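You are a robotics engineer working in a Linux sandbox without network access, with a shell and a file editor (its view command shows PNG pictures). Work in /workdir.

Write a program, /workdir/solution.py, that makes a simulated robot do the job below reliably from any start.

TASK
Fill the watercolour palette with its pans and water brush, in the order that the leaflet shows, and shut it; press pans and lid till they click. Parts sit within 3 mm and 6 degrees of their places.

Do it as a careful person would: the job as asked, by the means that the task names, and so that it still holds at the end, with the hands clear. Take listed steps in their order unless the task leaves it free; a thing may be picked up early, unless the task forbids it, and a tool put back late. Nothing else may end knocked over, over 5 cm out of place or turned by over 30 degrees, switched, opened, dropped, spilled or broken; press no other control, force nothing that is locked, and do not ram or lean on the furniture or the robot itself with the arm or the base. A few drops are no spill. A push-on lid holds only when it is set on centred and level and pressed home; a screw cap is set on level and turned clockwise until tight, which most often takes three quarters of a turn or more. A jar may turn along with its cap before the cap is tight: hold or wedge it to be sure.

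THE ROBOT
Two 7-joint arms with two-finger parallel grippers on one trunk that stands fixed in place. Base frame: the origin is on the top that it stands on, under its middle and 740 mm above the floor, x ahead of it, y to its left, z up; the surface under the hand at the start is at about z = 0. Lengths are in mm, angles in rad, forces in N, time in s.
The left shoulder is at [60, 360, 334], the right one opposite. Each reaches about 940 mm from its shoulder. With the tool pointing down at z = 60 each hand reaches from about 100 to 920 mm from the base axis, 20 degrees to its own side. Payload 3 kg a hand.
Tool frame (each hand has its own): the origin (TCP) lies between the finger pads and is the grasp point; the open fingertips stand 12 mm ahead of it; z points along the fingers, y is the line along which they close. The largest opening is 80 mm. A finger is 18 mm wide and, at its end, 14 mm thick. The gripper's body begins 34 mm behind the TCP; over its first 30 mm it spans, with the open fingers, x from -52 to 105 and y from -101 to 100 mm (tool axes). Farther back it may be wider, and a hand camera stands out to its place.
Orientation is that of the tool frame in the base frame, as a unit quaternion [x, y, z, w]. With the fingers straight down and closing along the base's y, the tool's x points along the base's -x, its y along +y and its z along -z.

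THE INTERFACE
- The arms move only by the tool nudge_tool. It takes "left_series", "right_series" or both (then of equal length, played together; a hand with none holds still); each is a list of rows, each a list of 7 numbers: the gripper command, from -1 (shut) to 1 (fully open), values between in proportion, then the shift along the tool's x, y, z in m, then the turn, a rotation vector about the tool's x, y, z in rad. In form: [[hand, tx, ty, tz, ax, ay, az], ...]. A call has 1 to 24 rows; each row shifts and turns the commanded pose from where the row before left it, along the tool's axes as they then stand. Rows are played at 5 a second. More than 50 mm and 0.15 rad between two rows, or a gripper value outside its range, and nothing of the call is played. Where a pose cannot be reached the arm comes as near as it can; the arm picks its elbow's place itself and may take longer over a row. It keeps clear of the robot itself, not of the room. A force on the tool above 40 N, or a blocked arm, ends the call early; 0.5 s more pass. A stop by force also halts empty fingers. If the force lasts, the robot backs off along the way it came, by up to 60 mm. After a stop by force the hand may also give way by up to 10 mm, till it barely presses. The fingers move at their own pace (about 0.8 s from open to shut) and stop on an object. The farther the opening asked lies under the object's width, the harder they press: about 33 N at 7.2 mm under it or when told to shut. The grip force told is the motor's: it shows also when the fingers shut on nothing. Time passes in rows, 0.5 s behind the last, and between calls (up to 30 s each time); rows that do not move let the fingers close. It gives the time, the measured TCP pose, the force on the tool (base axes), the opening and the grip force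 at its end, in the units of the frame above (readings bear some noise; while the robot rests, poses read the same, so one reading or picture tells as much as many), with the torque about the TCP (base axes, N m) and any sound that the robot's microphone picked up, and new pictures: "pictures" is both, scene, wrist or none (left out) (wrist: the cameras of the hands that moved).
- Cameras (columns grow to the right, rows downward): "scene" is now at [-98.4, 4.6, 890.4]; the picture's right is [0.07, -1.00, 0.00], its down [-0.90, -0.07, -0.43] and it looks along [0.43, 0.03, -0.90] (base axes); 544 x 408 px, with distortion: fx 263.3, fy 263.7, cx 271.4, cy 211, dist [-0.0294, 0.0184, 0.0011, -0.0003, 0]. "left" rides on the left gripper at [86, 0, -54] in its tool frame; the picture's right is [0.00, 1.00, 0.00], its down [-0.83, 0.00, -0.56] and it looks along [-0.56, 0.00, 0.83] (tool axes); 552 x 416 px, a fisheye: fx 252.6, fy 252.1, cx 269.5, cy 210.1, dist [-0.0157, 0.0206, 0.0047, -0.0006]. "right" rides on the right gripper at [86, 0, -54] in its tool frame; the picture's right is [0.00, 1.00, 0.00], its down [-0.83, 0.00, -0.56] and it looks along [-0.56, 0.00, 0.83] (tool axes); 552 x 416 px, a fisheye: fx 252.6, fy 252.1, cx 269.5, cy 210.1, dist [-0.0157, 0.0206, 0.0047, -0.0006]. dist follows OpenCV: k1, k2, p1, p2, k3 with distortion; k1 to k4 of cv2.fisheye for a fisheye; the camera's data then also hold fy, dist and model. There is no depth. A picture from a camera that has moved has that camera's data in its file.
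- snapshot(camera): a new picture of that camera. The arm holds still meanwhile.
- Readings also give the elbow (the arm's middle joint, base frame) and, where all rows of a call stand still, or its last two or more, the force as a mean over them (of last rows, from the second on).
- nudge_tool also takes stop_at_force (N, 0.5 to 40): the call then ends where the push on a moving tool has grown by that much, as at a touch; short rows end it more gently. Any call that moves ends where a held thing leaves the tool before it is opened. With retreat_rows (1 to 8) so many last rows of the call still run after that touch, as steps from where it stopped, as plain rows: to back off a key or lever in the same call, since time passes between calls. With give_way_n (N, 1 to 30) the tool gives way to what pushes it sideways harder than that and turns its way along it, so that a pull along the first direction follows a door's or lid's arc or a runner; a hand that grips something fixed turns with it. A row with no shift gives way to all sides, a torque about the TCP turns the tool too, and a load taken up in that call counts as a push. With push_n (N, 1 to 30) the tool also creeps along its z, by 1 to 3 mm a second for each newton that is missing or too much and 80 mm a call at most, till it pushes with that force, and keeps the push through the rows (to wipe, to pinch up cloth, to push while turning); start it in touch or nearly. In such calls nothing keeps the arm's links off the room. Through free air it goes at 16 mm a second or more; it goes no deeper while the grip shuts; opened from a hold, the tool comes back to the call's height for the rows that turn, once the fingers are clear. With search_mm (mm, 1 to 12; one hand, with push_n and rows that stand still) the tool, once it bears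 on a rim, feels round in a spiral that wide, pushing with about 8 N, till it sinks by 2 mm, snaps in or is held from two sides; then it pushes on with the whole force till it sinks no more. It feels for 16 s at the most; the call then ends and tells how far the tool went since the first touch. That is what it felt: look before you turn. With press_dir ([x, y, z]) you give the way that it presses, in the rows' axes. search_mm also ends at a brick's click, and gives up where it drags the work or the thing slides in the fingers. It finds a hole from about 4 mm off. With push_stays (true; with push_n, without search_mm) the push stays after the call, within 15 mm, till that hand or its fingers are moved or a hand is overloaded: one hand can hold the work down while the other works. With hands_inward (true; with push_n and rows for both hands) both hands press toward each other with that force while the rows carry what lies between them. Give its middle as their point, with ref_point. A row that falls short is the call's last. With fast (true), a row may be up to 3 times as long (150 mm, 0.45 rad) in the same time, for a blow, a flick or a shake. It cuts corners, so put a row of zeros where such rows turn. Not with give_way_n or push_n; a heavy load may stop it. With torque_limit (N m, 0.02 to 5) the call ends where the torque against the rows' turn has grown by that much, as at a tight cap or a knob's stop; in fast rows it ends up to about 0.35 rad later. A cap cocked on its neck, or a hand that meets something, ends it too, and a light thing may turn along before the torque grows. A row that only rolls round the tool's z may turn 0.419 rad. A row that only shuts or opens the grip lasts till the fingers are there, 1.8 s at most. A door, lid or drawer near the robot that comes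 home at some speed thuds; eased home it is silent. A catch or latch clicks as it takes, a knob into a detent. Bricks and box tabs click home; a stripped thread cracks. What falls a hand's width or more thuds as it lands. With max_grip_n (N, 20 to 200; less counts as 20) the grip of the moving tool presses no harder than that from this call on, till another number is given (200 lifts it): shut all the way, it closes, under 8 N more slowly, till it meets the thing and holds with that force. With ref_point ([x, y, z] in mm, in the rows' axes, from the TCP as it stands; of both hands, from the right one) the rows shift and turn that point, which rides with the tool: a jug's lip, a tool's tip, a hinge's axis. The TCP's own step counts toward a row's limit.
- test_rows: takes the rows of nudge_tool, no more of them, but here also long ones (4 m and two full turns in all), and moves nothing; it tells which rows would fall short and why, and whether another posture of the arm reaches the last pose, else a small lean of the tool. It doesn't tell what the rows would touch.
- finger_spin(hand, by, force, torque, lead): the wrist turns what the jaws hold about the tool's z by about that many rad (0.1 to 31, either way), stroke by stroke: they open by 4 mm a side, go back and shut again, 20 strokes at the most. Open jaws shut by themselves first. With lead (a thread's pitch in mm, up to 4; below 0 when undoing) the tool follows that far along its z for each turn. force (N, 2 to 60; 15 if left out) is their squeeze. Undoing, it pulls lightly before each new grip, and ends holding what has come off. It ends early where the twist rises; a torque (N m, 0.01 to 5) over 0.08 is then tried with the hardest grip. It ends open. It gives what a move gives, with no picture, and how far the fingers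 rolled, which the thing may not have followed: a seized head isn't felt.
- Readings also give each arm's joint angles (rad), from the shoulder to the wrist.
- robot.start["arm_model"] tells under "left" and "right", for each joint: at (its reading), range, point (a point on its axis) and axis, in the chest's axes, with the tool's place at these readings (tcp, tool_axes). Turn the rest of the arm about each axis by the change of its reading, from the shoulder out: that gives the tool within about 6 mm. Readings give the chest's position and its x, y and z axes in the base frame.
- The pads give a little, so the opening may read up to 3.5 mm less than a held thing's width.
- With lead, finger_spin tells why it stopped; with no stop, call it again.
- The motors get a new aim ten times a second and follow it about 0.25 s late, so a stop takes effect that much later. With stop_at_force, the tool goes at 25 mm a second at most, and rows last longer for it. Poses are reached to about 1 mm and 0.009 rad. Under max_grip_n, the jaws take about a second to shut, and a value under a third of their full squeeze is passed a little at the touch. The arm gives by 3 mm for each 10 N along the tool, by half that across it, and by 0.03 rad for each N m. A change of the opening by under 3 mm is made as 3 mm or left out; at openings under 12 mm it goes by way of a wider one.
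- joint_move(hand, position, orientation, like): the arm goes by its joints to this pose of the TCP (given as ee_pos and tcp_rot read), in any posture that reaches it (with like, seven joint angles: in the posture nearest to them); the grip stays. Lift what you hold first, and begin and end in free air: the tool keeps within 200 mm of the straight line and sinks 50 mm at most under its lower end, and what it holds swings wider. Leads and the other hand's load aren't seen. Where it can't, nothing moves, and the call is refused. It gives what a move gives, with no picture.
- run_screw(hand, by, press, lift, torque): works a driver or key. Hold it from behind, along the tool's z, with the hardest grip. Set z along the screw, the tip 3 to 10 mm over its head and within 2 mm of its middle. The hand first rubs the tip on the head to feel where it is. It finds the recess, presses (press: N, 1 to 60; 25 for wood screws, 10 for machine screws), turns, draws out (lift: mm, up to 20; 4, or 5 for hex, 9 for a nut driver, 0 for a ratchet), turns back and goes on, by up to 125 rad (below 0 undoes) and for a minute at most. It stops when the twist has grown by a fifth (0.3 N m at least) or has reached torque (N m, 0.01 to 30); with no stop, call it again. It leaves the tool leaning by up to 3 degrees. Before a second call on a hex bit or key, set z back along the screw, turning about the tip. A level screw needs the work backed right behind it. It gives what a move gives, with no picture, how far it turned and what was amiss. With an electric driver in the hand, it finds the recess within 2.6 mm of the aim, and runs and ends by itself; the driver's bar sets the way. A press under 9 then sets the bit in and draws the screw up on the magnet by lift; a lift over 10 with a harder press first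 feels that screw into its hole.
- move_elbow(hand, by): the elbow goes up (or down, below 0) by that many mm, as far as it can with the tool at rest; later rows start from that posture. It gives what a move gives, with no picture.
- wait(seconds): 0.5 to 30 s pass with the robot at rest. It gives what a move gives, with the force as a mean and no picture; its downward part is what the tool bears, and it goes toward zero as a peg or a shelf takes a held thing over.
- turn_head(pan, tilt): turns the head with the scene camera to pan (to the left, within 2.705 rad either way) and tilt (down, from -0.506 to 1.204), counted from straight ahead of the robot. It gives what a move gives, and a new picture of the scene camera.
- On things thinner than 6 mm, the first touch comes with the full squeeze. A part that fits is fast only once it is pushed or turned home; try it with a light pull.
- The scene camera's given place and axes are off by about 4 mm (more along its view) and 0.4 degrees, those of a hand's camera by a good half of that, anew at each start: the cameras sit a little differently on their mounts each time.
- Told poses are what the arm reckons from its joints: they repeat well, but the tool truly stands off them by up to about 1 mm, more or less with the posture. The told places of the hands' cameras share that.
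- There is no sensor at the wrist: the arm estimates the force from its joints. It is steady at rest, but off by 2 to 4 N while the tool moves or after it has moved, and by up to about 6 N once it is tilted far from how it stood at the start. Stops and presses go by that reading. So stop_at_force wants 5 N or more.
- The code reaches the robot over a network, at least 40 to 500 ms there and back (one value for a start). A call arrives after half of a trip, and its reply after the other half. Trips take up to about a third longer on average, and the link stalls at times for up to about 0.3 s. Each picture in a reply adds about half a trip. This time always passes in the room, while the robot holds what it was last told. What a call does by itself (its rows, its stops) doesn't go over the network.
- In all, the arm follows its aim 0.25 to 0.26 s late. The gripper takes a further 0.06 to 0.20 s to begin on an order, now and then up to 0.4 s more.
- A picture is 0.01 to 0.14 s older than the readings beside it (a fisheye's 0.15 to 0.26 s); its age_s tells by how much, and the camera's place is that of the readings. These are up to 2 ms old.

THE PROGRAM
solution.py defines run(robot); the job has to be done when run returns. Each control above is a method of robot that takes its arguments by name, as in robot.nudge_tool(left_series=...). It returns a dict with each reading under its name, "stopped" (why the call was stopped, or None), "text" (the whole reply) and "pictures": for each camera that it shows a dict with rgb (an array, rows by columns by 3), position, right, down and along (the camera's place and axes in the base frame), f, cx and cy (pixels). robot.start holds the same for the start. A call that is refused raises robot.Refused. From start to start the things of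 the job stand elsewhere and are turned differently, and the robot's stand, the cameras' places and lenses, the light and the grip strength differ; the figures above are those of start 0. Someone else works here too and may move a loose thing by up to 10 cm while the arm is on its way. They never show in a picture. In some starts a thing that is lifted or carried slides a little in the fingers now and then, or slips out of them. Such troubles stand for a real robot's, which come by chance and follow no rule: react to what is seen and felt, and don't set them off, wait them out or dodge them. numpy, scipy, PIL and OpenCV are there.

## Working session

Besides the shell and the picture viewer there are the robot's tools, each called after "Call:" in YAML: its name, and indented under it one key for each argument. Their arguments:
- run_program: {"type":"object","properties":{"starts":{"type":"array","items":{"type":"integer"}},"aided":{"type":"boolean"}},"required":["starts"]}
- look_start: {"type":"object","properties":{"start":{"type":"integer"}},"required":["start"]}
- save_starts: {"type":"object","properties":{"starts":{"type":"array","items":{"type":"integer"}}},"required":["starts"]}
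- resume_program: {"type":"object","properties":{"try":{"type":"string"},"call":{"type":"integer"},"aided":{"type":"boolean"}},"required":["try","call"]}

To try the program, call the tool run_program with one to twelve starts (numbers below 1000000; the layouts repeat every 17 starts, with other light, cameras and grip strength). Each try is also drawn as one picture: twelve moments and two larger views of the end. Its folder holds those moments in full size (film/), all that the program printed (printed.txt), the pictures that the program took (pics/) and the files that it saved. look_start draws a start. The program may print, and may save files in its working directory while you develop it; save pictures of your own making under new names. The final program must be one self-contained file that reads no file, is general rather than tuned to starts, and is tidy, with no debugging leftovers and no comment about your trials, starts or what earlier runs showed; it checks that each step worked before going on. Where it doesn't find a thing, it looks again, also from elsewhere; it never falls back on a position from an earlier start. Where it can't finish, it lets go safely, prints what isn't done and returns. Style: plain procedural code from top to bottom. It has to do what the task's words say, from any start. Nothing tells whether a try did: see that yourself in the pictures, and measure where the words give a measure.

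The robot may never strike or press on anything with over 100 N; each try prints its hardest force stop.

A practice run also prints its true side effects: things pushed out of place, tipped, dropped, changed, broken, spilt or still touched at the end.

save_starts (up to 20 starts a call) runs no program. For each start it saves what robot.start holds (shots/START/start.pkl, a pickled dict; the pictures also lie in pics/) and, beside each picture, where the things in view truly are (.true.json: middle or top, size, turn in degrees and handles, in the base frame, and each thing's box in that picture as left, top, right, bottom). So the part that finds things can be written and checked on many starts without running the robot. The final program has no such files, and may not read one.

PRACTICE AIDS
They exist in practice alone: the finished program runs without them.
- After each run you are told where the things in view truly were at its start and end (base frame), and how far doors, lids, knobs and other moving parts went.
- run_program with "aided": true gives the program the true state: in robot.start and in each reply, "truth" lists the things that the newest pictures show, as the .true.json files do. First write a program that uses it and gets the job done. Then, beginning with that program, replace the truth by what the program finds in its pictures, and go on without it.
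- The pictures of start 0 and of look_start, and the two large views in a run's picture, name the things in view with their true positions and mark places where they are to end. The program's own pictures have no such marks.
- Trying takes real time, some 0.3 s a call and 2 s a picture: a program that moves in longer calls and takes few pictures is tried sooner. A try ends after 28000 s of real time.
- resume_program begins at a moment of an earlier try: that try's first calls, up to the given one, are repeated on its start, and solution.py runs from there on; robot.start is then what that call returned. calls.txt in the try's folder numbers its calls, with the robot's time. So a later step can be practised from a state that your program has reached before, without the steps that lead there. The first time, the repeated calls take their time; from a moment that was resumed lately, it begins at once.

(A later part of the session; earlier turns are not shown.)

View /tmp/a.png

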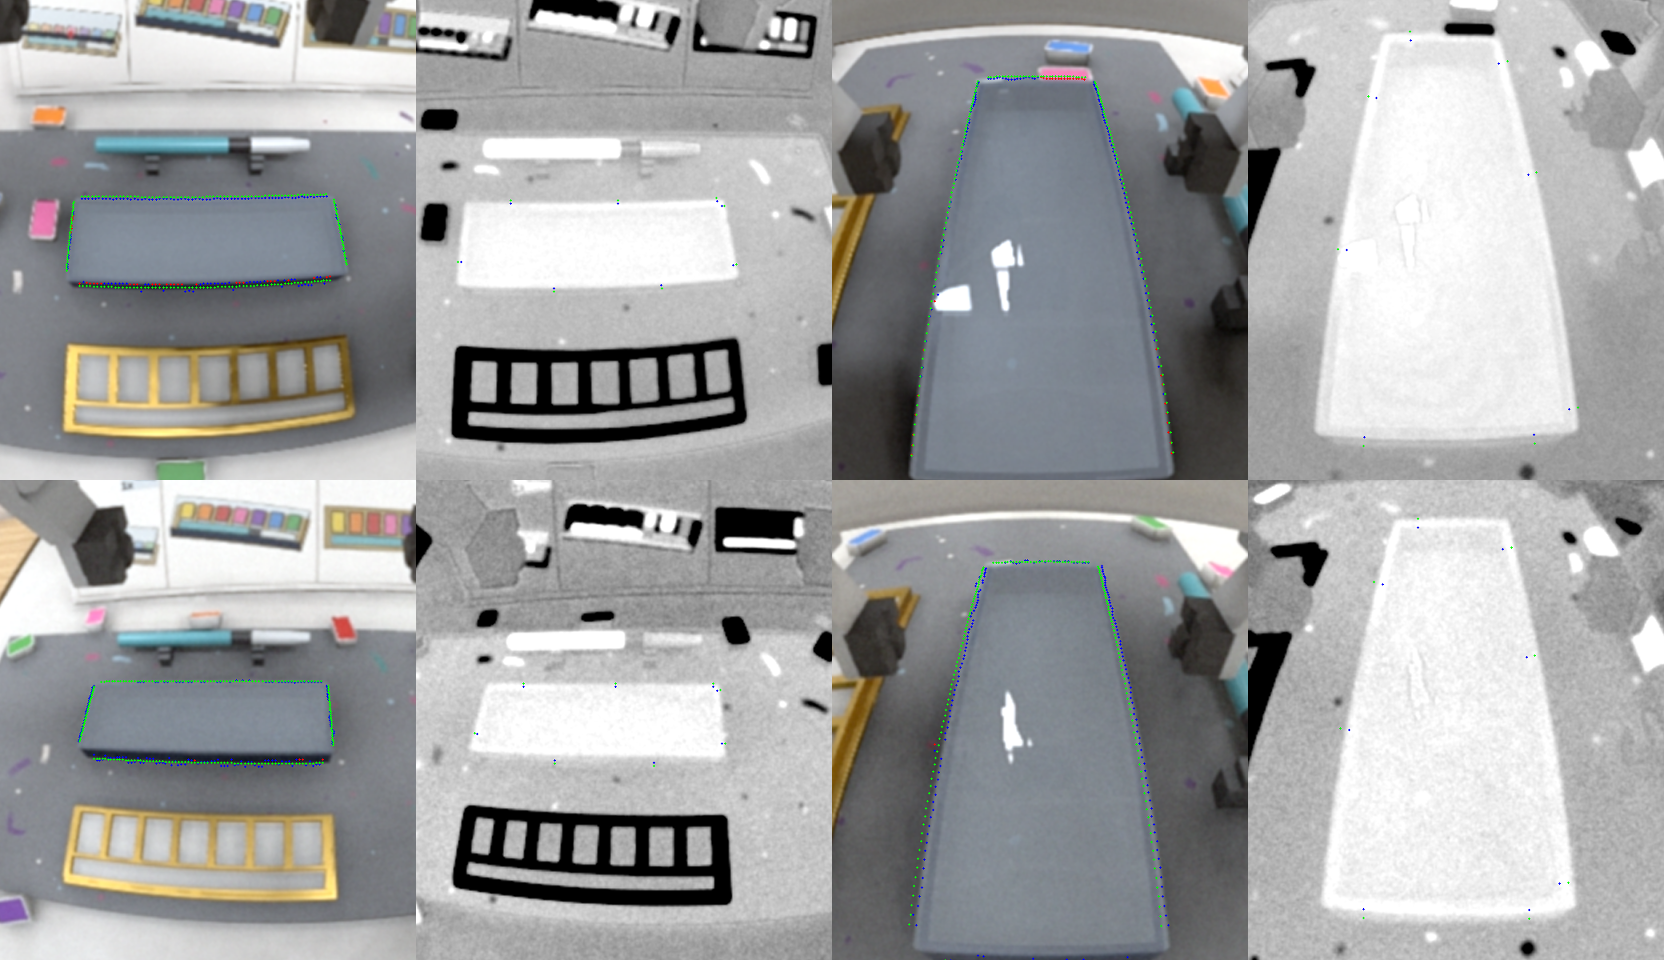

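```bash
cd /workdir/dev; ls -la . parts; cat parts/00_head.py parts/10_geo.py parts/20_cam.py
```

```text
.:
total 68
drwxr-xr-x 3 agent agent 4096 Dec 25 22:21 .
drwxr-xr-x 7 agent agent 4096 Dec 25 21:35 ..
-rw-r--r-- 1 agent agent 1937 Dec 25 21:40 base.py
-rw-r--r-- 1 agent agent 4149 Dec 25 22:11 collect.py
-rw-r--r-- 1 agent agent 2416 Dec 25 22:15 dims.py
-rw-r--r-- 1 agent agent 2329 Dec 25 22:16 dims2.py
-rw-r--r-- 1 agent agent 1641 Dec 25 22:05 gate.py
-rw-r--r-- 1 agent agent 1835 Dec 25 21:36 geo.py
-rw-r--r-- 1 agent agent 1140 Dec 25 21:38 kin.py
-rw-r--r-- 1 agent agent 2349 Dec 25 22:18 lib.py
drwxr-xr-x 2 agent agent 4096 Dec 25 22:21 parts
-rw-r--r-- 1 agent agent  688 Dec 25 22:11 rec.py
-rw-r--r-- 1 agent agent  666 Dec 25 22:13 rl.py
-rw-r--r-- 1 agent agent  908 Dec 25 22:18 t1.py
-rw-r--r-- 1 agent agent 1386 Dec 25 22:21 t2.py
-rw-r--r-- 1 agent agent  982 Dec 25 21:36 view.py

parts:
total 44
drwxr-xr-x 2 agent agent  4096 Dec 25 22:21 .
drwxr-xr-x 3 agent agent  4096 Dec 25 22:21 ..
-rw-r--r-- 1 agent agent  1240 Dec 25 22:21 00_head.py
-rw-r--r-- 1 agent agent  1967 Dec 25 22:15 10_geo.py
-rw-r--r-- 1 agent agent  7749 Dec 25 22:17 20_cam.py
-rw-r--r-- 1 agent agent  4739 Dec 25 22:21 30_models.py
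-rw-r--r-- 1 agent agent 11516 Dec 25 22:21 40_find.py
"""Fills a pocket watercolour palette in the order of its leaflet, lays the brush in and shuts the lid.

Lengths are in mm and angles in rad. A thing's frame has its origin in its middle, z up, and x along the
line on which the fingers close when they set it in place. A hand's pose is [x, y, z, tilt about x, tilt
about y, yaw], with all angles zero when the fingers point down and close along the base's y.
"""
from itertools import product

import cv2
import numpy as np
from scipy.optimize import linear_sum_assignment, minimize
from scipy.spatial.transform import Rotation

UP = np.array([0.0, 0.0, 1.0])
DOWN = np.diag([-1.0, 1.0, -1.0])

PAD = (8.75, 9.8, -5.0, 9.8)
PALETTE = np.array([60.0, 188.0, 10.0])
PALETTE_STEPS = (((27.0, 91.0), 5.0), ((28.8, 93.7), 1.8), ((28.2, 93.7), -5.0))
WELL, WELL_X, WELL_YS = (30.7, 19.7), 7.8, 25.0 * np.arange(3, -4, -1)
TROUGH, TROUGH_X = (13.0, 171.6), -17.0
GOLD = np.array([0.74, 0.21, -0.95])
PAN, PAINT = np.array([30.0, 19.0, 12.0]), np.array([13.8, 8.4, 5.7])
LID, BRUSH, BOARD = np.array([60.0, 188.0, 20.0]), np.array([12.0, 166.0, 12.0]), np.array([250.0, 460.0, 6.0])
COLLAR = (-34.8, -17.3)
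SLATE, TEAL, GREY = np.array([-0.9, 0.0, 0.9]), np.array([-1.0, 0.4, 0.6]), np.ones(3) / 3


# ---------------------------------------------------------------- geometry

def turn(vector):
    return Rotation.from_rotvec(vector).as_matrix()


def frame(place=(0, 0, 0), axes=np.eye(3)):
    T = np.eye(4)
    T[:3, :3], T[:3, 3] = axes, place
    return T


def apply(T, points):
    return np.asarray(points, float) @ T[:3, :3].T + T[:3, 3]


def heading(T):
    return np.arctan2(T[1, 0], T[0, 0])


def level(x, y, z, yaw):
    return frame((x, y, z), turn([0, 0, yaw]))


def wrap(angle, near=0.0):
    return near + (angle - near + np.pi) % (2 * np.pi) - np.pi


def angle_between(a, b):
    return np.arctan2(np.linalg.norm(np.cross(a, b)), np.dot(a, b))


def tilt_to(up):
    """The shortest turn that takes the vertical to the given direction."""
    axis = np.array([-up[1], up[0], 0.0])
    return axis * angle_between(up, UP) / max(np.linalg.norm(axis), 1e-9)


def corners(size):
    return np.array(list(product((-0.5, 0.5), repeat=3))) * size


def box_distance(points, T, size):
    d = np.abs(apply(np.linalg.inv(T), points)) - np.asarray(size) / 2
    return np.linalg.norm(np.maximum(d, 0), axis=-1) + np.minimum(d.max(axis=-1), 0)


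def crosses(eye, points, low, high):
    """Which sight lines from the eye to the points pass through the box."""
    d = points - eye + 1e-9
    a, b = (np.asarray(low) - eye) / d, (np.asarray(high) - eye) / d
    enter, leave = np.minimum(a, b).max(axis=-1), np.maximum(a, b).min(axis=-1)
    return (enter < leave) & (enter < 1) & (leave > 0)


def hand_boxes(opening):
    """Fingers, body and camera as (low, high) corners in the tool frame."""
    h = opening / 2
    return [((-9, h, -8), (9, h + 14, 12)), ((-9, -h - 14, -8), (9, -h, 12)),
            ((-11, h + 4, -34), (11, h + 27, -8)), ((-11, -h - 27, -34), (11, -h - 4, -8)),
            ((-26, -103, -115), (26, 103, -34)), ((-52, -16, -82), (-26, 16, -42)),
            ((-65, -65, -220), (65, 65, -115)), ((26, -15, -90), (110, 15, -44))]


# ---------------------------------------------------------------- pictures

def develop(picture, tool, opening):
    """A picture with its white balanced, and with what the hand hides in it."""
    view = dict(picture, tool=tool, opening=opening, eye=np.asarray(picture['position'], float))
    view['axes'] = np.array([picture['right'], picture['down'], picture['along']], float)
    rgb = picture['rgb'].astype(np.float32)
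    lit = rgb[::4, ::4].reshape(-1, 3)
    lit = lit[(lit.min(axis=1) > 25) & (lit.max(axis=1) < 250)]
    tint = lit / lit.mean(axis=1, keepdims=True)
    white = np.ones(3)
    for reach in (0.35, 0.2, 0.12):
        near = np.abs(tint / white - 1).max(axis=1) < reach
        white = np.median(tint[near], axis=0) if near.any() else white
    view['rgb'] = cv2.GaussianBlur(rgb / white.astype(np.float32), (0, 0), 0.6)
    return view


def project(view, points):
    x, y, z = np.moveaxis((points - view['eye']) @ view['axes'].T, -1, 0)
    r = np.hypot(x, y) + 1e-9
    t = np.arctan2(r, z)
    s = t * np.polyval([*view['dist'][3::-1], 1], t * t) / r
    return np.stack([view['cx'] + view['f'] * x * s, view['cy'] + view['fy'] * y * s], axis=-1)


def sight_lines(view, pixels):
    K = np.array([[view['f'], 0, view['cx']], [0, view['fy'], view['cy']], [0, 0, 1.0]])
    flat = cv2.fisheye.undistortPoints(np.asarray(pixels, float).reshape(-1, 1, 2), K,
                                       np.array(view['dist'][:4], float)).reshape(-1, 2)
    d = np.c_[flat, np.ones(len(flat))] @ view['axes']
    return d / np.linalg.norm(d, axis=1, keepdims=True)


def on_height(view, pixels, z):
    d = sight_lines(view, pixels)
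    return view['eye'] + d * ((z - view['eye'][2]) / np.minimum(d[:, 2:], -0.02))


def visible(view, points, blockers=(), margin=2.0):
    """Which points are in the picture and behind neither the hand nor a blocker."""
    rows, columns = view['rgb'].shape[:2]
    u, v = np.moveaxis(project(view, points), -1, 0)
    seen = (np.hypot(u - columns / 2, v - rows / 2) < 0.48 * columns) & (v > 3) & (v < rows - 4)
    back = np.linalg.inv(view['tool'])
    eye, local = apply(back, view['eye']), apply(back, points)
    for low, high in hand_boxes(view['opening'])[:5] if margin is not None else ():
        seen &= ~crosses(eye, local, np.subtract(low, margin), np.add(high, margin))
    for T, size in blockers:
        back, half = np.linalg.inv(T), np.asarray(size) / 2 + 0.5
        seen &= ~crosses(apply(back, view['eye']), apply(back, points), -half, half)
    return seen


def sample(image, pixels):
    p = pixels.astype(np.float32).reshape(-1, pixels.shape[-2], 2)
    out = cv2.remap(image, p[..., 0], p[..., 1], cv2.INTER_LINEAR, borderMode=cv2.BORDER_REPLICATE)
    return out.reshape(pixels.shape[:-1] + image.shape[2:])


def plane_grid(T, xs, ys):
    X, Y = np.meshgrid(xs, ys, indexing='ij')
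    return apply(T, np.stack([X, Y, np.zeros_like(X)], axis=-1))


def rectify(view, grid):
    return sample(view['rgb'], project(view, grid)), visible(view, grid)


def chroma(rgb):
    """Colour without brightness, as a complex number: its angle is the hue, its size the saturation."""
    r, g, b = np.moveaxis(np.asarray(rgb, np.float32), -1, 0)
    return (r - (g + b) / 2 + 0.866j * (g - b)) / (np.maximum(np.maximum(r, g), b) + 4)


def channel(hue):
    """Weights for red, green and blue that respond to this hue and not to grey."""
    return np.cos(hue - np.array([0, 2, 4]) * np.pi / 3)


# ---------------------------------------------------------------- fitting outlines

def edge(a, b, outward, weights, step=2.0):
    """Samples of a straight edge across which the weighted colour falls in the outward direction."""
    a, b = np.asarray(a, float), np.asarray(b, float)
    length = np.linalg.norm(b - a)
    n = max(2, int(length / step))
    points = a + np.outer((np.arange(n) + 0.5) / n, b - a)
    return np.c_[points, np.tile(np.r_[(b - a) / length, outward, weights], (n, 1))]


def find_edges(view, T, samples, reach, blockers, margin):
    """For each visible sample: its point, where its edge lies in the picture, the normal there, the
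    pixels per mm and the contrast."""
    samples = samples[visible(view, apply(T, samples[:, :3]), blockers, margin)]
    if not len(samples):
        return None
    points = apply(T, samples[:, :3])
    pixel = project(view, points)
    along = project(view, points + samples[:, 3:6] @ T[:3, :3].T * 0.1) - pixel
    along /= np.linalg.norm(along, axis=1, keepdims=True) + 1e-9
    normal = along[:, ::-1] * [1, -1]
    outward = project(view, points + samples[:, 6:9] @ T[:3, :3].T * 0.1) - pixel
    normal *= np.sign((normal * outward).sum(axis=1, keepdims=True))
    scale = view['f'] / np.linalg.norm(points - view['eye'], axis=1)
    window = np.maximum(reach * scale, 1.5)
    offsets = np.arange(-int(2 * window.max()) - 3, int(2 * window.max()) + 4) * 0.5
    line = pixel[:, None] + offsets[:, None] * normal[:, None]
    rgb = sum(sample(view['rgb'], line + s * along[:, None]) for s in (-1, 0, 1)) / 3
    profile = (rgb * samples[:, None, 9:12]).sum(axis=2)
    fall, offsets = profile[:, :-2] - profile[:, 2:], offsets[1:-1]
    peak = (fall[:, 1:-1] >= fall[:, :-2]) & (fall[:, 1:-1] > fall[:, 2:])
    nearness = np.clip(1 - 0.6 * (offsets[1:-1] / window[:, None]) ** 2, 0, 1)
    merit = fall[:, 1:-1] * peak * nearness
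    i, k = np.arange(len(points)), merit.argmax(axis=1) + 1
    a, b, c = fall[i, k - 1], fall[i, k], fall[i, k + 1]
    offset = offsets[k] + 0.25 * np.clip((c - a) / np.maximum(2 * b - a - c, 1e-6), -1, 1)
    contrast = np.where(merit.max(axis=1) > 0, b, 0) / (rgb[i, k + 1].max(axis=1) + 8)
    return samples[:, :3], pixel + offset[:, None] * normal, normal, scale, contrast


def shifted(T, change, axes):
    return frame(T[:3, 3] + axes @ change[:3], turn(axes @ change[3:]) @ T[:3, :3])


def fit_outline(views, guess, model, spread, reaches, faint=0.06, blockers=(), axes=np.eye(3), margin=2.0):
    """Moves a thing's frame till its edges lie on those in the pictures. model gives the edges as seen from
    a place in the thing's frame; spread is how far the guess is trusted along and about the axes.
    Returns the frame, and the share and number of the visible samples that found their edge."""
    change, spread, hits = np.zeros(6), np.asarray(spread, float), np.zeros(0)
    steps = np.diag([0.05] * 3 + [0.001] * 3)
    for reach in reaches:
        T = shifted(guess, change, axes)
        found = [(v, find_edges(v, T, model(apply(np.linalg.inv(T), v['eye'])), reach, blockers, margin))
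                 for v in views]
        found = [(v, e) for v, e in found if e is not None]
        if not found:
            return guess, 0.0, 0

        def misses(c):
            moved = shifted(guess, c, axes)
            return np.concatenate([((project(v, apply(moved, e[0])) - e[1]) * e[2]).sum(axis=1) for v, e in found])

        scale, contrast = (np.concatenate([e[k] for _, e in found]) for k in (3, 4))
        noise = np.hypot(0.35, 0.15 * scale)
        clear = np.clip(contrast / faint - 0.5, 0, 1)
        miss = misses(change)
        J = np.stack([(misses(change + s) - miss) / s.sum() for s in steps], axis=1)
        step = np.zeros(6)
        for width in (0.6, 0.4, 0.25, 0.15):
            weight = clear / noise ** 2 / (1 + ((miss + J @ step) / np.maximum(width * reach * scale, noise)) ** 2) / 4
            step = -np.linalg.solve(J.T @ (J * weight[:, None]) + np.diag(spread ** -2),
                                    J.T @ (weight * miss) + change / spread ** 2)
        change = change + step
        hits = (np.abs(miss + J @ step) < 2.2 * noise) & (clear > 0.5)
    return shifted(guess, change, axes), hits.mean(), int(hits.sum())
```

```bash
cd /workdir/dev; cat parts/30_models.py parts/40_find.py
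```

```text
def pad_edges(opening):
    dark, h = -np.ones(3) / 3, opening / 2
    return np.vstack([edge(np.multiply(a, (1, s, 1)), np.multiply(b, (1, s, 1)), np.multiply(out, (1, s, 1)), dark, 1.0)
                      for s in (1, -1) for a, b, out in (
                          ((PAD[0], h + PAD[1], PAD[2] + 2), (PAD[0], h + PAD[1], PAD[3] - 1), (0, 1, 0)),
                          ((PAD[0] - 1, h + PAD[1], PAD[2]), (2 - PAD[0], h + PAD[1], PAD[2]), (0, 1, 0)),
                          ((PAD[0], h + 2, PAD[3]), (PAD[0], h + PAD[1] - 1, PAD[3]), (0, 0, 1)),
                          ((-PAD[0], h + 3, PAD[2]), (-PAD[0], h + PAD[1] - 1, PAD[2]), (0, 0, -1)))])


def corrected(view, mount):
    """The view with its camera moved by the error of its mount, given in the tool's frame."""
    T = view['tool'] @ mount @ np.linalg.inv(view['tool'])
    return dict(view, eye=apply(T, view['eye']), axes=view['axes'] @ T[:3, :3].T)


def mount_error(view):
    """How the camera truly sits on the hand, from where the open finger pads show. None if they are unclear."""
    tool = view['tool']
    edges, along, right = pad_edges(view['opening']), view['axes'][2], view['axes'][0]
    fits = [fit_outline([view], frame(tool[:3, 3] + a * along + b * right, tool[:3, :3]), lambda eye: edges,
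                        [5, 5, 5, 0.003, 0.003, 0.003], (4, 2.5, 1.5, 1), faint=0.1, axes=tool[:3, :3], margin=None)
            for a, b in ((0, 0), (5, 0), (-5, 0), (2, 3), (2, -3))]
    seen, share, _ = max(fits, key=lambda fit: fit[1])
    return np.linalg.inv(seen) @ tool if share > 0.75 else None


def palette_edges(eye, filled=0, brush=False):
    """The gold borders of the empty wells and trough, and the palette's outline."""
    pockets = [(WELL_X, y, WELL) for y in WELL_YS[filled:]] + [(TROUGH_X, 0, TROUGH)] * (not brush)
    top, samples = PALETTE[2] / 2, []
    for axis, sign in product((0, 1), (1, -1)):
        out, run = sign * np.eye(3)[axis], np.eye(3)[1 - axis]
        for x, y, size in pockets:
            middle = np.array([x, y, top]) - out * size[axis] / 2
            if (eye - middle) @ out > 0.1 * eye[2]:
                middle[2] -= 3.4
            samples.append(edge(middle - run * (size[1 - axis] / 2 - 1.5), middle + run * (size[1 - axis] / 2 - 1.5),
                                out, GOLD))
        middle = max((out * half[axis] + UP * z for half, z in PALETTE_STEPS),
                     key=lambda p: (p - eye) @ out / (eye[2] - p[2]))
        samples.append(edge(middle - run * (PALETTE[1 - axis] / 2 - 7), middle + run * (PALETTE[1 - axis] / 2 - 7),
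                            out, GOLD, 3.0))
    return np.vstack(samples)


def rectangle(half, weights, step=1.5):
    x, y, z = half
    return np.vstack([edge((s * x, 1.5 - y, z), (s * x, y - 1.5, z), (s, 0, 0), weights, step) for s in (1, -1)]
                     + [edge((1.5 - x, s * y, z), (x - 1.5, s * y, z), (0, s, 0), weights, step) for s in (1, -1)])


def pan_edges(eye, hue, held=False):
    """The border of the paint; of a held pan also the outline of the wall that faces the camera."""
    facing = eye[2] - PAINT[2] > 0.12 * np.linalg.norm(eye)
    samples = [rectangle(PAINT, channel(hue))[:None if facing else 0]]
    if held:
        y = np.sign(eye[1]) * PAN[1] / 2
        samples += [edge((-12, y, -6), (12, y, -6), -UP, GREY, 1.5)]
        samples += [edge((s * 14.6, y, 0), (s * 14.6, y, 5.5), (s, 0, 0), GREY, 0.8) for s in (1, -1)]
    return np.vstack(samples)


def lid_edges(eye):
    samples = []
    for axis, sign in product((0, 1), (1, -1)):
        out, run = sign * np.eye(3)[axis], np.eye(3)[1 - axis] * (LID[1 - axis] / 2 - 4)
        middle = out * LID[axis] / 2 + UP * LID[2] / 2 * (-1 if eye @ out > LID[axis] / 2 else 1)
        samples.append(edge(middle - run, middle + run, out, SLATE, 1.5 if axis else 2.5))
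    return np.vstack(samples)


def brush_edges(eye):
    """The barrel, which lies towards +y, the collar and the cap."""
    y, r, end = np.array([0, 1.0, 0]), BRUSH[0] / 2, BRUSH[1] / 2
    front = eye * [1, 0, 1] / np.hypot(eye[0], eye[2])
    side = np.cross(y, front)
    samples = [edge(s * r * side + a * y, s * r * side + b * y, s * side, weights, 2.5)
               for s in (1, -1) for a, b, weights in ((COLLAR[1] + 2, end - 6, TEAL), (-66, COLLAR[0] - 2, GREY))]
    for at, lift, out, weights in ((COLLAR[1], r, -1, TEAL), (COLLAR[0], r, 1, GREY),
                                   (-end, 4.2 * np.sign(eye[1] + end), -1, GREY),
                                   (end - 0.8, 3.5 * np.sign(end - eye[1]), 1, TEAL)):
        middle = at * y + lift * front
        samples.append(edge(middle - 2.2 * side, middle + 2.2 * side, out * y, weights, 0.5))
    return np.vstack(samples)


# ---------------------------------------------------------------- finding things

def hue_mask(rgb, hue, within, least):
    c = chroma(rgb)
    return (np.abs(wrap(np.angle(c) - hue)) < within) & (np.abs(c) > least)


def leaflet_frame(x, yaw, lean, y=200.0):
    """The leaflet's face: x runs up it from its foot and z stands out towards the robot."""
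    return frame((x, y, 0), turn([0, 0, yaw]) @ turn([0, lean - np.pi / 2, 0]))


def before_leaflet(leaflet, points):
    return (points - leaflet[:3, 3]) @ leaflet[:3, 2]


def find_leaflet(views):
    """The upright plane on which the print agrees best between the pictures."""
    prints = []
    for view in views:
        v, u = np.mgrid[:view['rgb'].shape[0]:4, :view['rgb'].shape[1]:4]
        free = visible(view, view['eye'] + 300 * sight_lines(view, np.c_[u.ravel(), v.ravel()]), margin=4.0)
        free = cv2.resize(free.reshape(u.shape).astype(np.float32), view['rgb'].shape[1::-1])
        light = np.log(view['rgb'] + 15)
        prints.append((cv2.GaussianBlur(light, (0, 0), 1.5) - cv2.GaussianBlur(light, (0, 0), 7)) * free[..., None])

    def disagreement(plane, step):
        grid = plane_grid(leaflet_frame(*plane), np.arange(25, 220, step), np.arange(-420, 480, step))
        seen = np.array([sample(image, project(view, grid)).ravel() for view, image in zip(views, prints)])
        products = seen @ seen.T
        return 1 - (products.sum() / np.trace(products) - 1) / (len(views) - 1)

    best = min(product(np.arange(380, 680, 10.0), (-0.16, -0.08, 0, 0.08, 0.16), (0.45,)),
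               key=lambda plane: disagreement(plane, 8.0))
    simplex = np.array(best) + np.vstack([np.zeros(3), np.diag([6, 0.04, 0.08])])
    result = minimize(disagreement, best, args=(4.0,), method='Nelder-Mead',
                      options=dict(initial_simplex=simplex, xatol=0.1, fatol=1e-4, maxfev=120))
    return leaflet_frame(*result.x) if result.fun < 0.8 else None


def read_leaflet(view, leaflet):
    """From the leaflet's view from above: the hues in the order of the wells, and whether the brush's barrel
    lies at the first well's end. None unless this picture shows the whole of that view."""
    rgb, seen = rectify(view, plane_grid(leaflet, np.arange(280, 10, -1.0), np.arange(500, -450, -1.0)))
    colours = chroma(rgb)
    inked = cv2.morphologyEx(((np.abs(colours) > 0.2) & seen).astype(np.uint8), cv2.MORPH_CLOSE, np.ones((3, 3)))
    for outline in cv2.findContours(inked, cv2.RETR_EXTERNAL, cv2.CHAIN_APPROX_SIMPLE)[0]:
        u, v, w, h = cv2.boundingRect(outline)
        if not (w > 80 and 0.85 < w / h * PALETTE[0] / PALETTE[1] < 1.15 and cv2.contourArea(outline) > 0.83 * w * h
                and seen[max(v - 2, 0):v + h + 2, max(u - 2, 0):u + w + 2].all()):
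            continue
        panel = cv2.resize(rgb[v:v + h, u:u + w], (int(PALETTE[1]), int(PALETTE[0])))
        for picture in (panel, panel[::-1, ::-1]):

            def patch(x, y, rows, columns):
                row, column = int(PALETTE[0] / 2 - x), int(PALETTE[1] / 2 - y)
                return chroma(picture[row - rows:row + rows, column - columns:column + columns].mean(axis=(0, 1)))

            swatches = np.array([patch(WELL_X, y, 7, 4) for y in WELL_YS])
            apart = np.abs(np.angle(swatches[:, None] / swatches)) + np.eye(len(swatches))
            if np.abs(swatches).min() > 0.25 and apart.min() > 0.17:
                return np.angle(swatches), abs(patch(TROUGH_X, 60, 3, 15)) > abs(patch(TROUGH_X, -60, 3, 15))
    return None


def search_shape(views, leaflet, z, feature, parts, turns, count=1):
    """Where a pattern of rectangles (x, y, size, value) matches a feature of the things at height z."""
    xs, ys = np.arange(-40, 720, 2.0), np.arange(-320, 820, 2.0)
    grid = plane_grid(frame((0, 0, z)), xs, ys)
    total, weight = np.zeros(grid.shape[:2]), np.full(grid.shape[:2], 1e-3)
    for view in views:
        rgb, seen = rectify(view, grid)
        near = seen * (300 / np.linalg.norm(grid - view['eye'], axis=2)) ** 3
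        total, weight = total + feature(rgb, seen) * near, weight + near
    image = (total / weight * (before_leaflet(leaflet, grid) > 0)).astype(np.float32)
    half = int(max(np.hypot(abs(x) + size[0] / 2, abs(y) + size[1] / 2) for x, y, size, _ in parts) / 2) + 1
    image = np.pad(image, half)
    a, b = np.meshgrid(*[2.0 * np.arange(-half, half + 1)] * 2, indexing='ij')
    found = []
    for yaw in turns:
        pattern = np.zeros(a.shape, np.float32)
        for x, y, size, value in parts:
            pattern[(np.abs(a * np.cos(yaw) + b * np.sin(yaw) - x) < size[0] / 2)
                    & (np.abs(b * np.cos(yaw) - a * np.sin(yaw) - y) < size[1] / 2)] = value
        pattern[pattern < 0] *= pattern[pattern > 0].sum() / -pattern[pattern < 0].sum()
        match = cv2.matchTemplate(image, pattern / pattern[pattern > 0].sum(), cv2.TM_CCORR)
        i, j = np.unravel_index(match.argmax(), match.shape)
        found.append((match[i, j], xs[i], ys[j], yaw))
    return sorted(found, reverse=True)[:count]


def fit_palette(views, guess, filled, brush, blockers=(), reaches=(4, 2, 1, 1)):
    pans = [(guess @ frame((WELL_X, y, 7)), PAN) for y in WELL_YS[:filled]]
    pans += [(guess @ frame((TROUGH_X, 0, 7)), BRUSH)] * brush
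    T, share, hits = fit_outline(views, level(*guess[:3, 3], heading(guess)),
                                 lambda eye: palette_edges(eye, filled, brush), [6, 6, 2, 0.004, 0.004, 0.1],
                                 reaches, blockers=[*pans, *blockers])
    return (T, share) if share > 0.5 and hits > 40 else (None, share)


def find_palette(views, leaflet, filled=0, brush=False):
    parts = [(0, 0, PALETTE[:2] + 12, -1), (0, 0, PALETTE[:2] - 3, 1), (TROUGH_X, 0, TROUGH, -1)]
    parts += [(WELL_X, y, WELL, -(k >= filled)) for k, y in enumerate(WELL_YS)]
    found = search_shape(views, leaflet, 15, lambda rgb, seen: hue_mask(rgb, 0.74, 0.2, 0.35), parts,
                         np.radians(np.arange(-180, 180, 4)), 3)
    return max((fit_palette(views, level(x, y, 11, yaw), filled, brush) for _, x, y, yaw in found),
               key=lambda fit: fit[1])[0]


def find_board(views, leaflet):
    def dark(rgb, seen):
        return rgb.max(axis=2) < 0.7 * np.percentile(rgb.max(axis=2)[seen], 80)

    match, x, y, yaw = search_shape(views, leaflet, BOARD[2], dark, [(0, 0, BOARD[:2] + 40, -1), (0, 0, BOARD[:2], 1)],
                                    np.radians(np.arange(-90, 90, 3)))[0]
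    return level(x, y, BOARD[2] / 2, yaw) if match > 0.3 else None


def fit_lid(views, guess, spread=(6, 6, 2, 0.02, 0.02, 0.1), reaches=(6, 4, 2, 1.2, 1.2), axes=np.eye(3)):
    T, share, hits = fit_outline(views, guess, lid_edges, spread, reaches, faint=0.025, axes=axes)
    return (T, share) if share > 0.4 and hits > 40 else (None, share)


def find_lid(views, leaflet):
    def slate(rgb, seen):
        c = chroma(cv2.GaussianBlur(rgb, (0, 0), 1))
        return np.clip((c * np.exp(2.5j)).real - np.abs((c * np.exp(2.5j)).imag), 0, 0.25) * 4

    found = search_shape(views, leaflet, 20, slate, [(0, 0, LID[:2] + 26, -1), (0, 0, LID[:2] + 2, 1)],
                         np.radians(np.arange(-90, 90, 4)), 3)
    return max((fit_lid(views, level(x, y, 16, yaw)) for _, x, y, yaw in found), key=lambda fit: fit[1])[0]


def fit_brush(views, guess, spread=(5, 5, 6, 0.1, 0.001, 0.1), reaches=(5, 3, 1.5, 1)):
    T, share, hits = fit_outline(views, guess, brush_edges, spread, reaches, axes=guess[:3, :3])
    return (T, share) if share > 0.5 and hits > 25 else (None, share)


def find_brush(views, leaflet):
    length = BRUSH[1] / 2 - COLLAR[1]
    fits = []
    for z in (25, 13):
        for _, x, y, yaw in search_shape(views, leaflet, z, lambda rgb, seen: hue_mask(rgb, -3.0, 0.3, 0.3),
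                                         [(0, 0, (30, length + 20), -1), (0, 0, (12, length), 1)],
                                         np.radians(np.arange(-90, 90, 3))):
            fits += [fit_brush(views, level(x, y, z - 1, yaw + half) @ frame((0, -COLLAR[1] - length / 2, 0)))
                     for half in (0, np.pi)]
    return max(fits, key=lambda fit: fit[1])[0]


def paint_mask(view, hue):
    return hue_mask(view['rgb'], hue, 0.2, 0.3).astype(np.float32)


def paint_match(views, masks, frames):
    """For each frame of a pan: how well its paint covers the masks, from 0 to 1, and on how many pixels."""
    inside = np.array([(x, y, 1) for x in (-0.8, -0.4, 0, 0.4, 0.8) for y in (-0.65, 0, 0.65)]) * PAINT
    around = rectangle(PAINT + [2.5, 2.5, 0], GREY, 6.0)[:, :3]
    frames = np.array(frames)
    points = np.einsum('nij,kj->nki', frames[:, :3, :3], np.vstack([inside, around])) + frames[:, None, :3, 3]
    total, weight, pixels = np.zeros((3, len(frames)))
    for view, mask in zip(views, masks):
        ray = view['eye'] - points[:, len(inside) // 2]
        distance = np.linalg.norm(ray, axis=1)
        facing = (ray * frames[:, :3, 2]).sum(axis=1) / distance
        area = 4 * PAINT[0] * PAINT[1] * facing * (view['f'] / distance) ** 2
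        area *= (facing > 0.15) & visible(view, points).all(axis=1)
        covered = sample(mask, project(view, points))
        total += np.sqrt(area) * (covered[:, :len(inside)].mean(axis=1) - covered[:, len(inside):].mean(axis=1))
        weight, pixels = weight + np.sqrt(area), pixels + area
    return total / (weight + 1e-6), pixels


def fit_pan(views, guess, hue, reaches=(3, 2, 1, 1)):
    """A loose pan near the guess, and how well it matches; None where the pictures don't bear it out."""
    T = fit_outline(views, guess, lambda eye: pan_edges(eye, hue), [5, 5, 2.5, 0.25, 0.25, 0.3], reaches)[0]
    match, pixels = paint_match(views, [paint_mask(v, hue) for v in views], [T])
    lowest = apply(T, corners(PAN))[:, 2].min()
    return (T, match[0]) if match[0] > 0.7 and pixels[0] > 90 and -5 < lowest < 32 else (None, 0.0)


def find_pan(views, leaflet, hue):
    """The pan with paint of this hue, upright, leaning or on its side."""
    masks = [paint_mask(view, hue) for view in views]
    stances = [turn([0, 0, yaw]) for yaw in np.radians(np.arange(0, 180, 15))]
    stances += [turn([0, 0, yaw]) @ turn(tip) for yaw in np.radians(np.arange(0, 360, 15))
                for tip in ([np.pi / 2, 0, 0], [0.45, 0, 0], [0, np.pi / 2, 0])]
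    guesses = []
    for view, mask in zip(views, masks):
        count, _, stats, middles = cv2.connectedComponentsWithStats(mask.astype(np.uint8), connectivity=4)
        for pixels, middle in zip(stats[1:, cv2.CC_STAT_AREA], middles[1:]):
            if pixels < 25:
                continue
            place = on_height(view, middle, 17)
            full = 4 * PAINT[0] * PAINT[1] * (view['f'] / np.linalg.norm(place - view['eye'])) ** 2
            if 0.12 * full < pixels < 1.8 * full and before_leaflet(leaflet, place)[0] > 0 and visible(view, place)[0]:
                frames = [frame(place - PAINT[2] * R[:, 2], R) for z in (10, 14, 18, 23, 31)
                          for place in on_height(view, middle, z) for R in stances
                          if (view['eye'] - place) @ R[:, 2] > 0]
                match, seen = paint_match(views, masks, frames)
                merit = match * np.minimum(seen / 300, 1) ** 0.25
                guesses.append((merit.max(), frames[merit.argmax()]))
    guesses.sort(key=lambda guess: -guess[0])
    fits = [fit_pan(views, T, hue) for merit, T in guesses[:4] if merit > 0.4]
    return max(fits, key=lambda fit: fit[1], default=(None,))[0]
```

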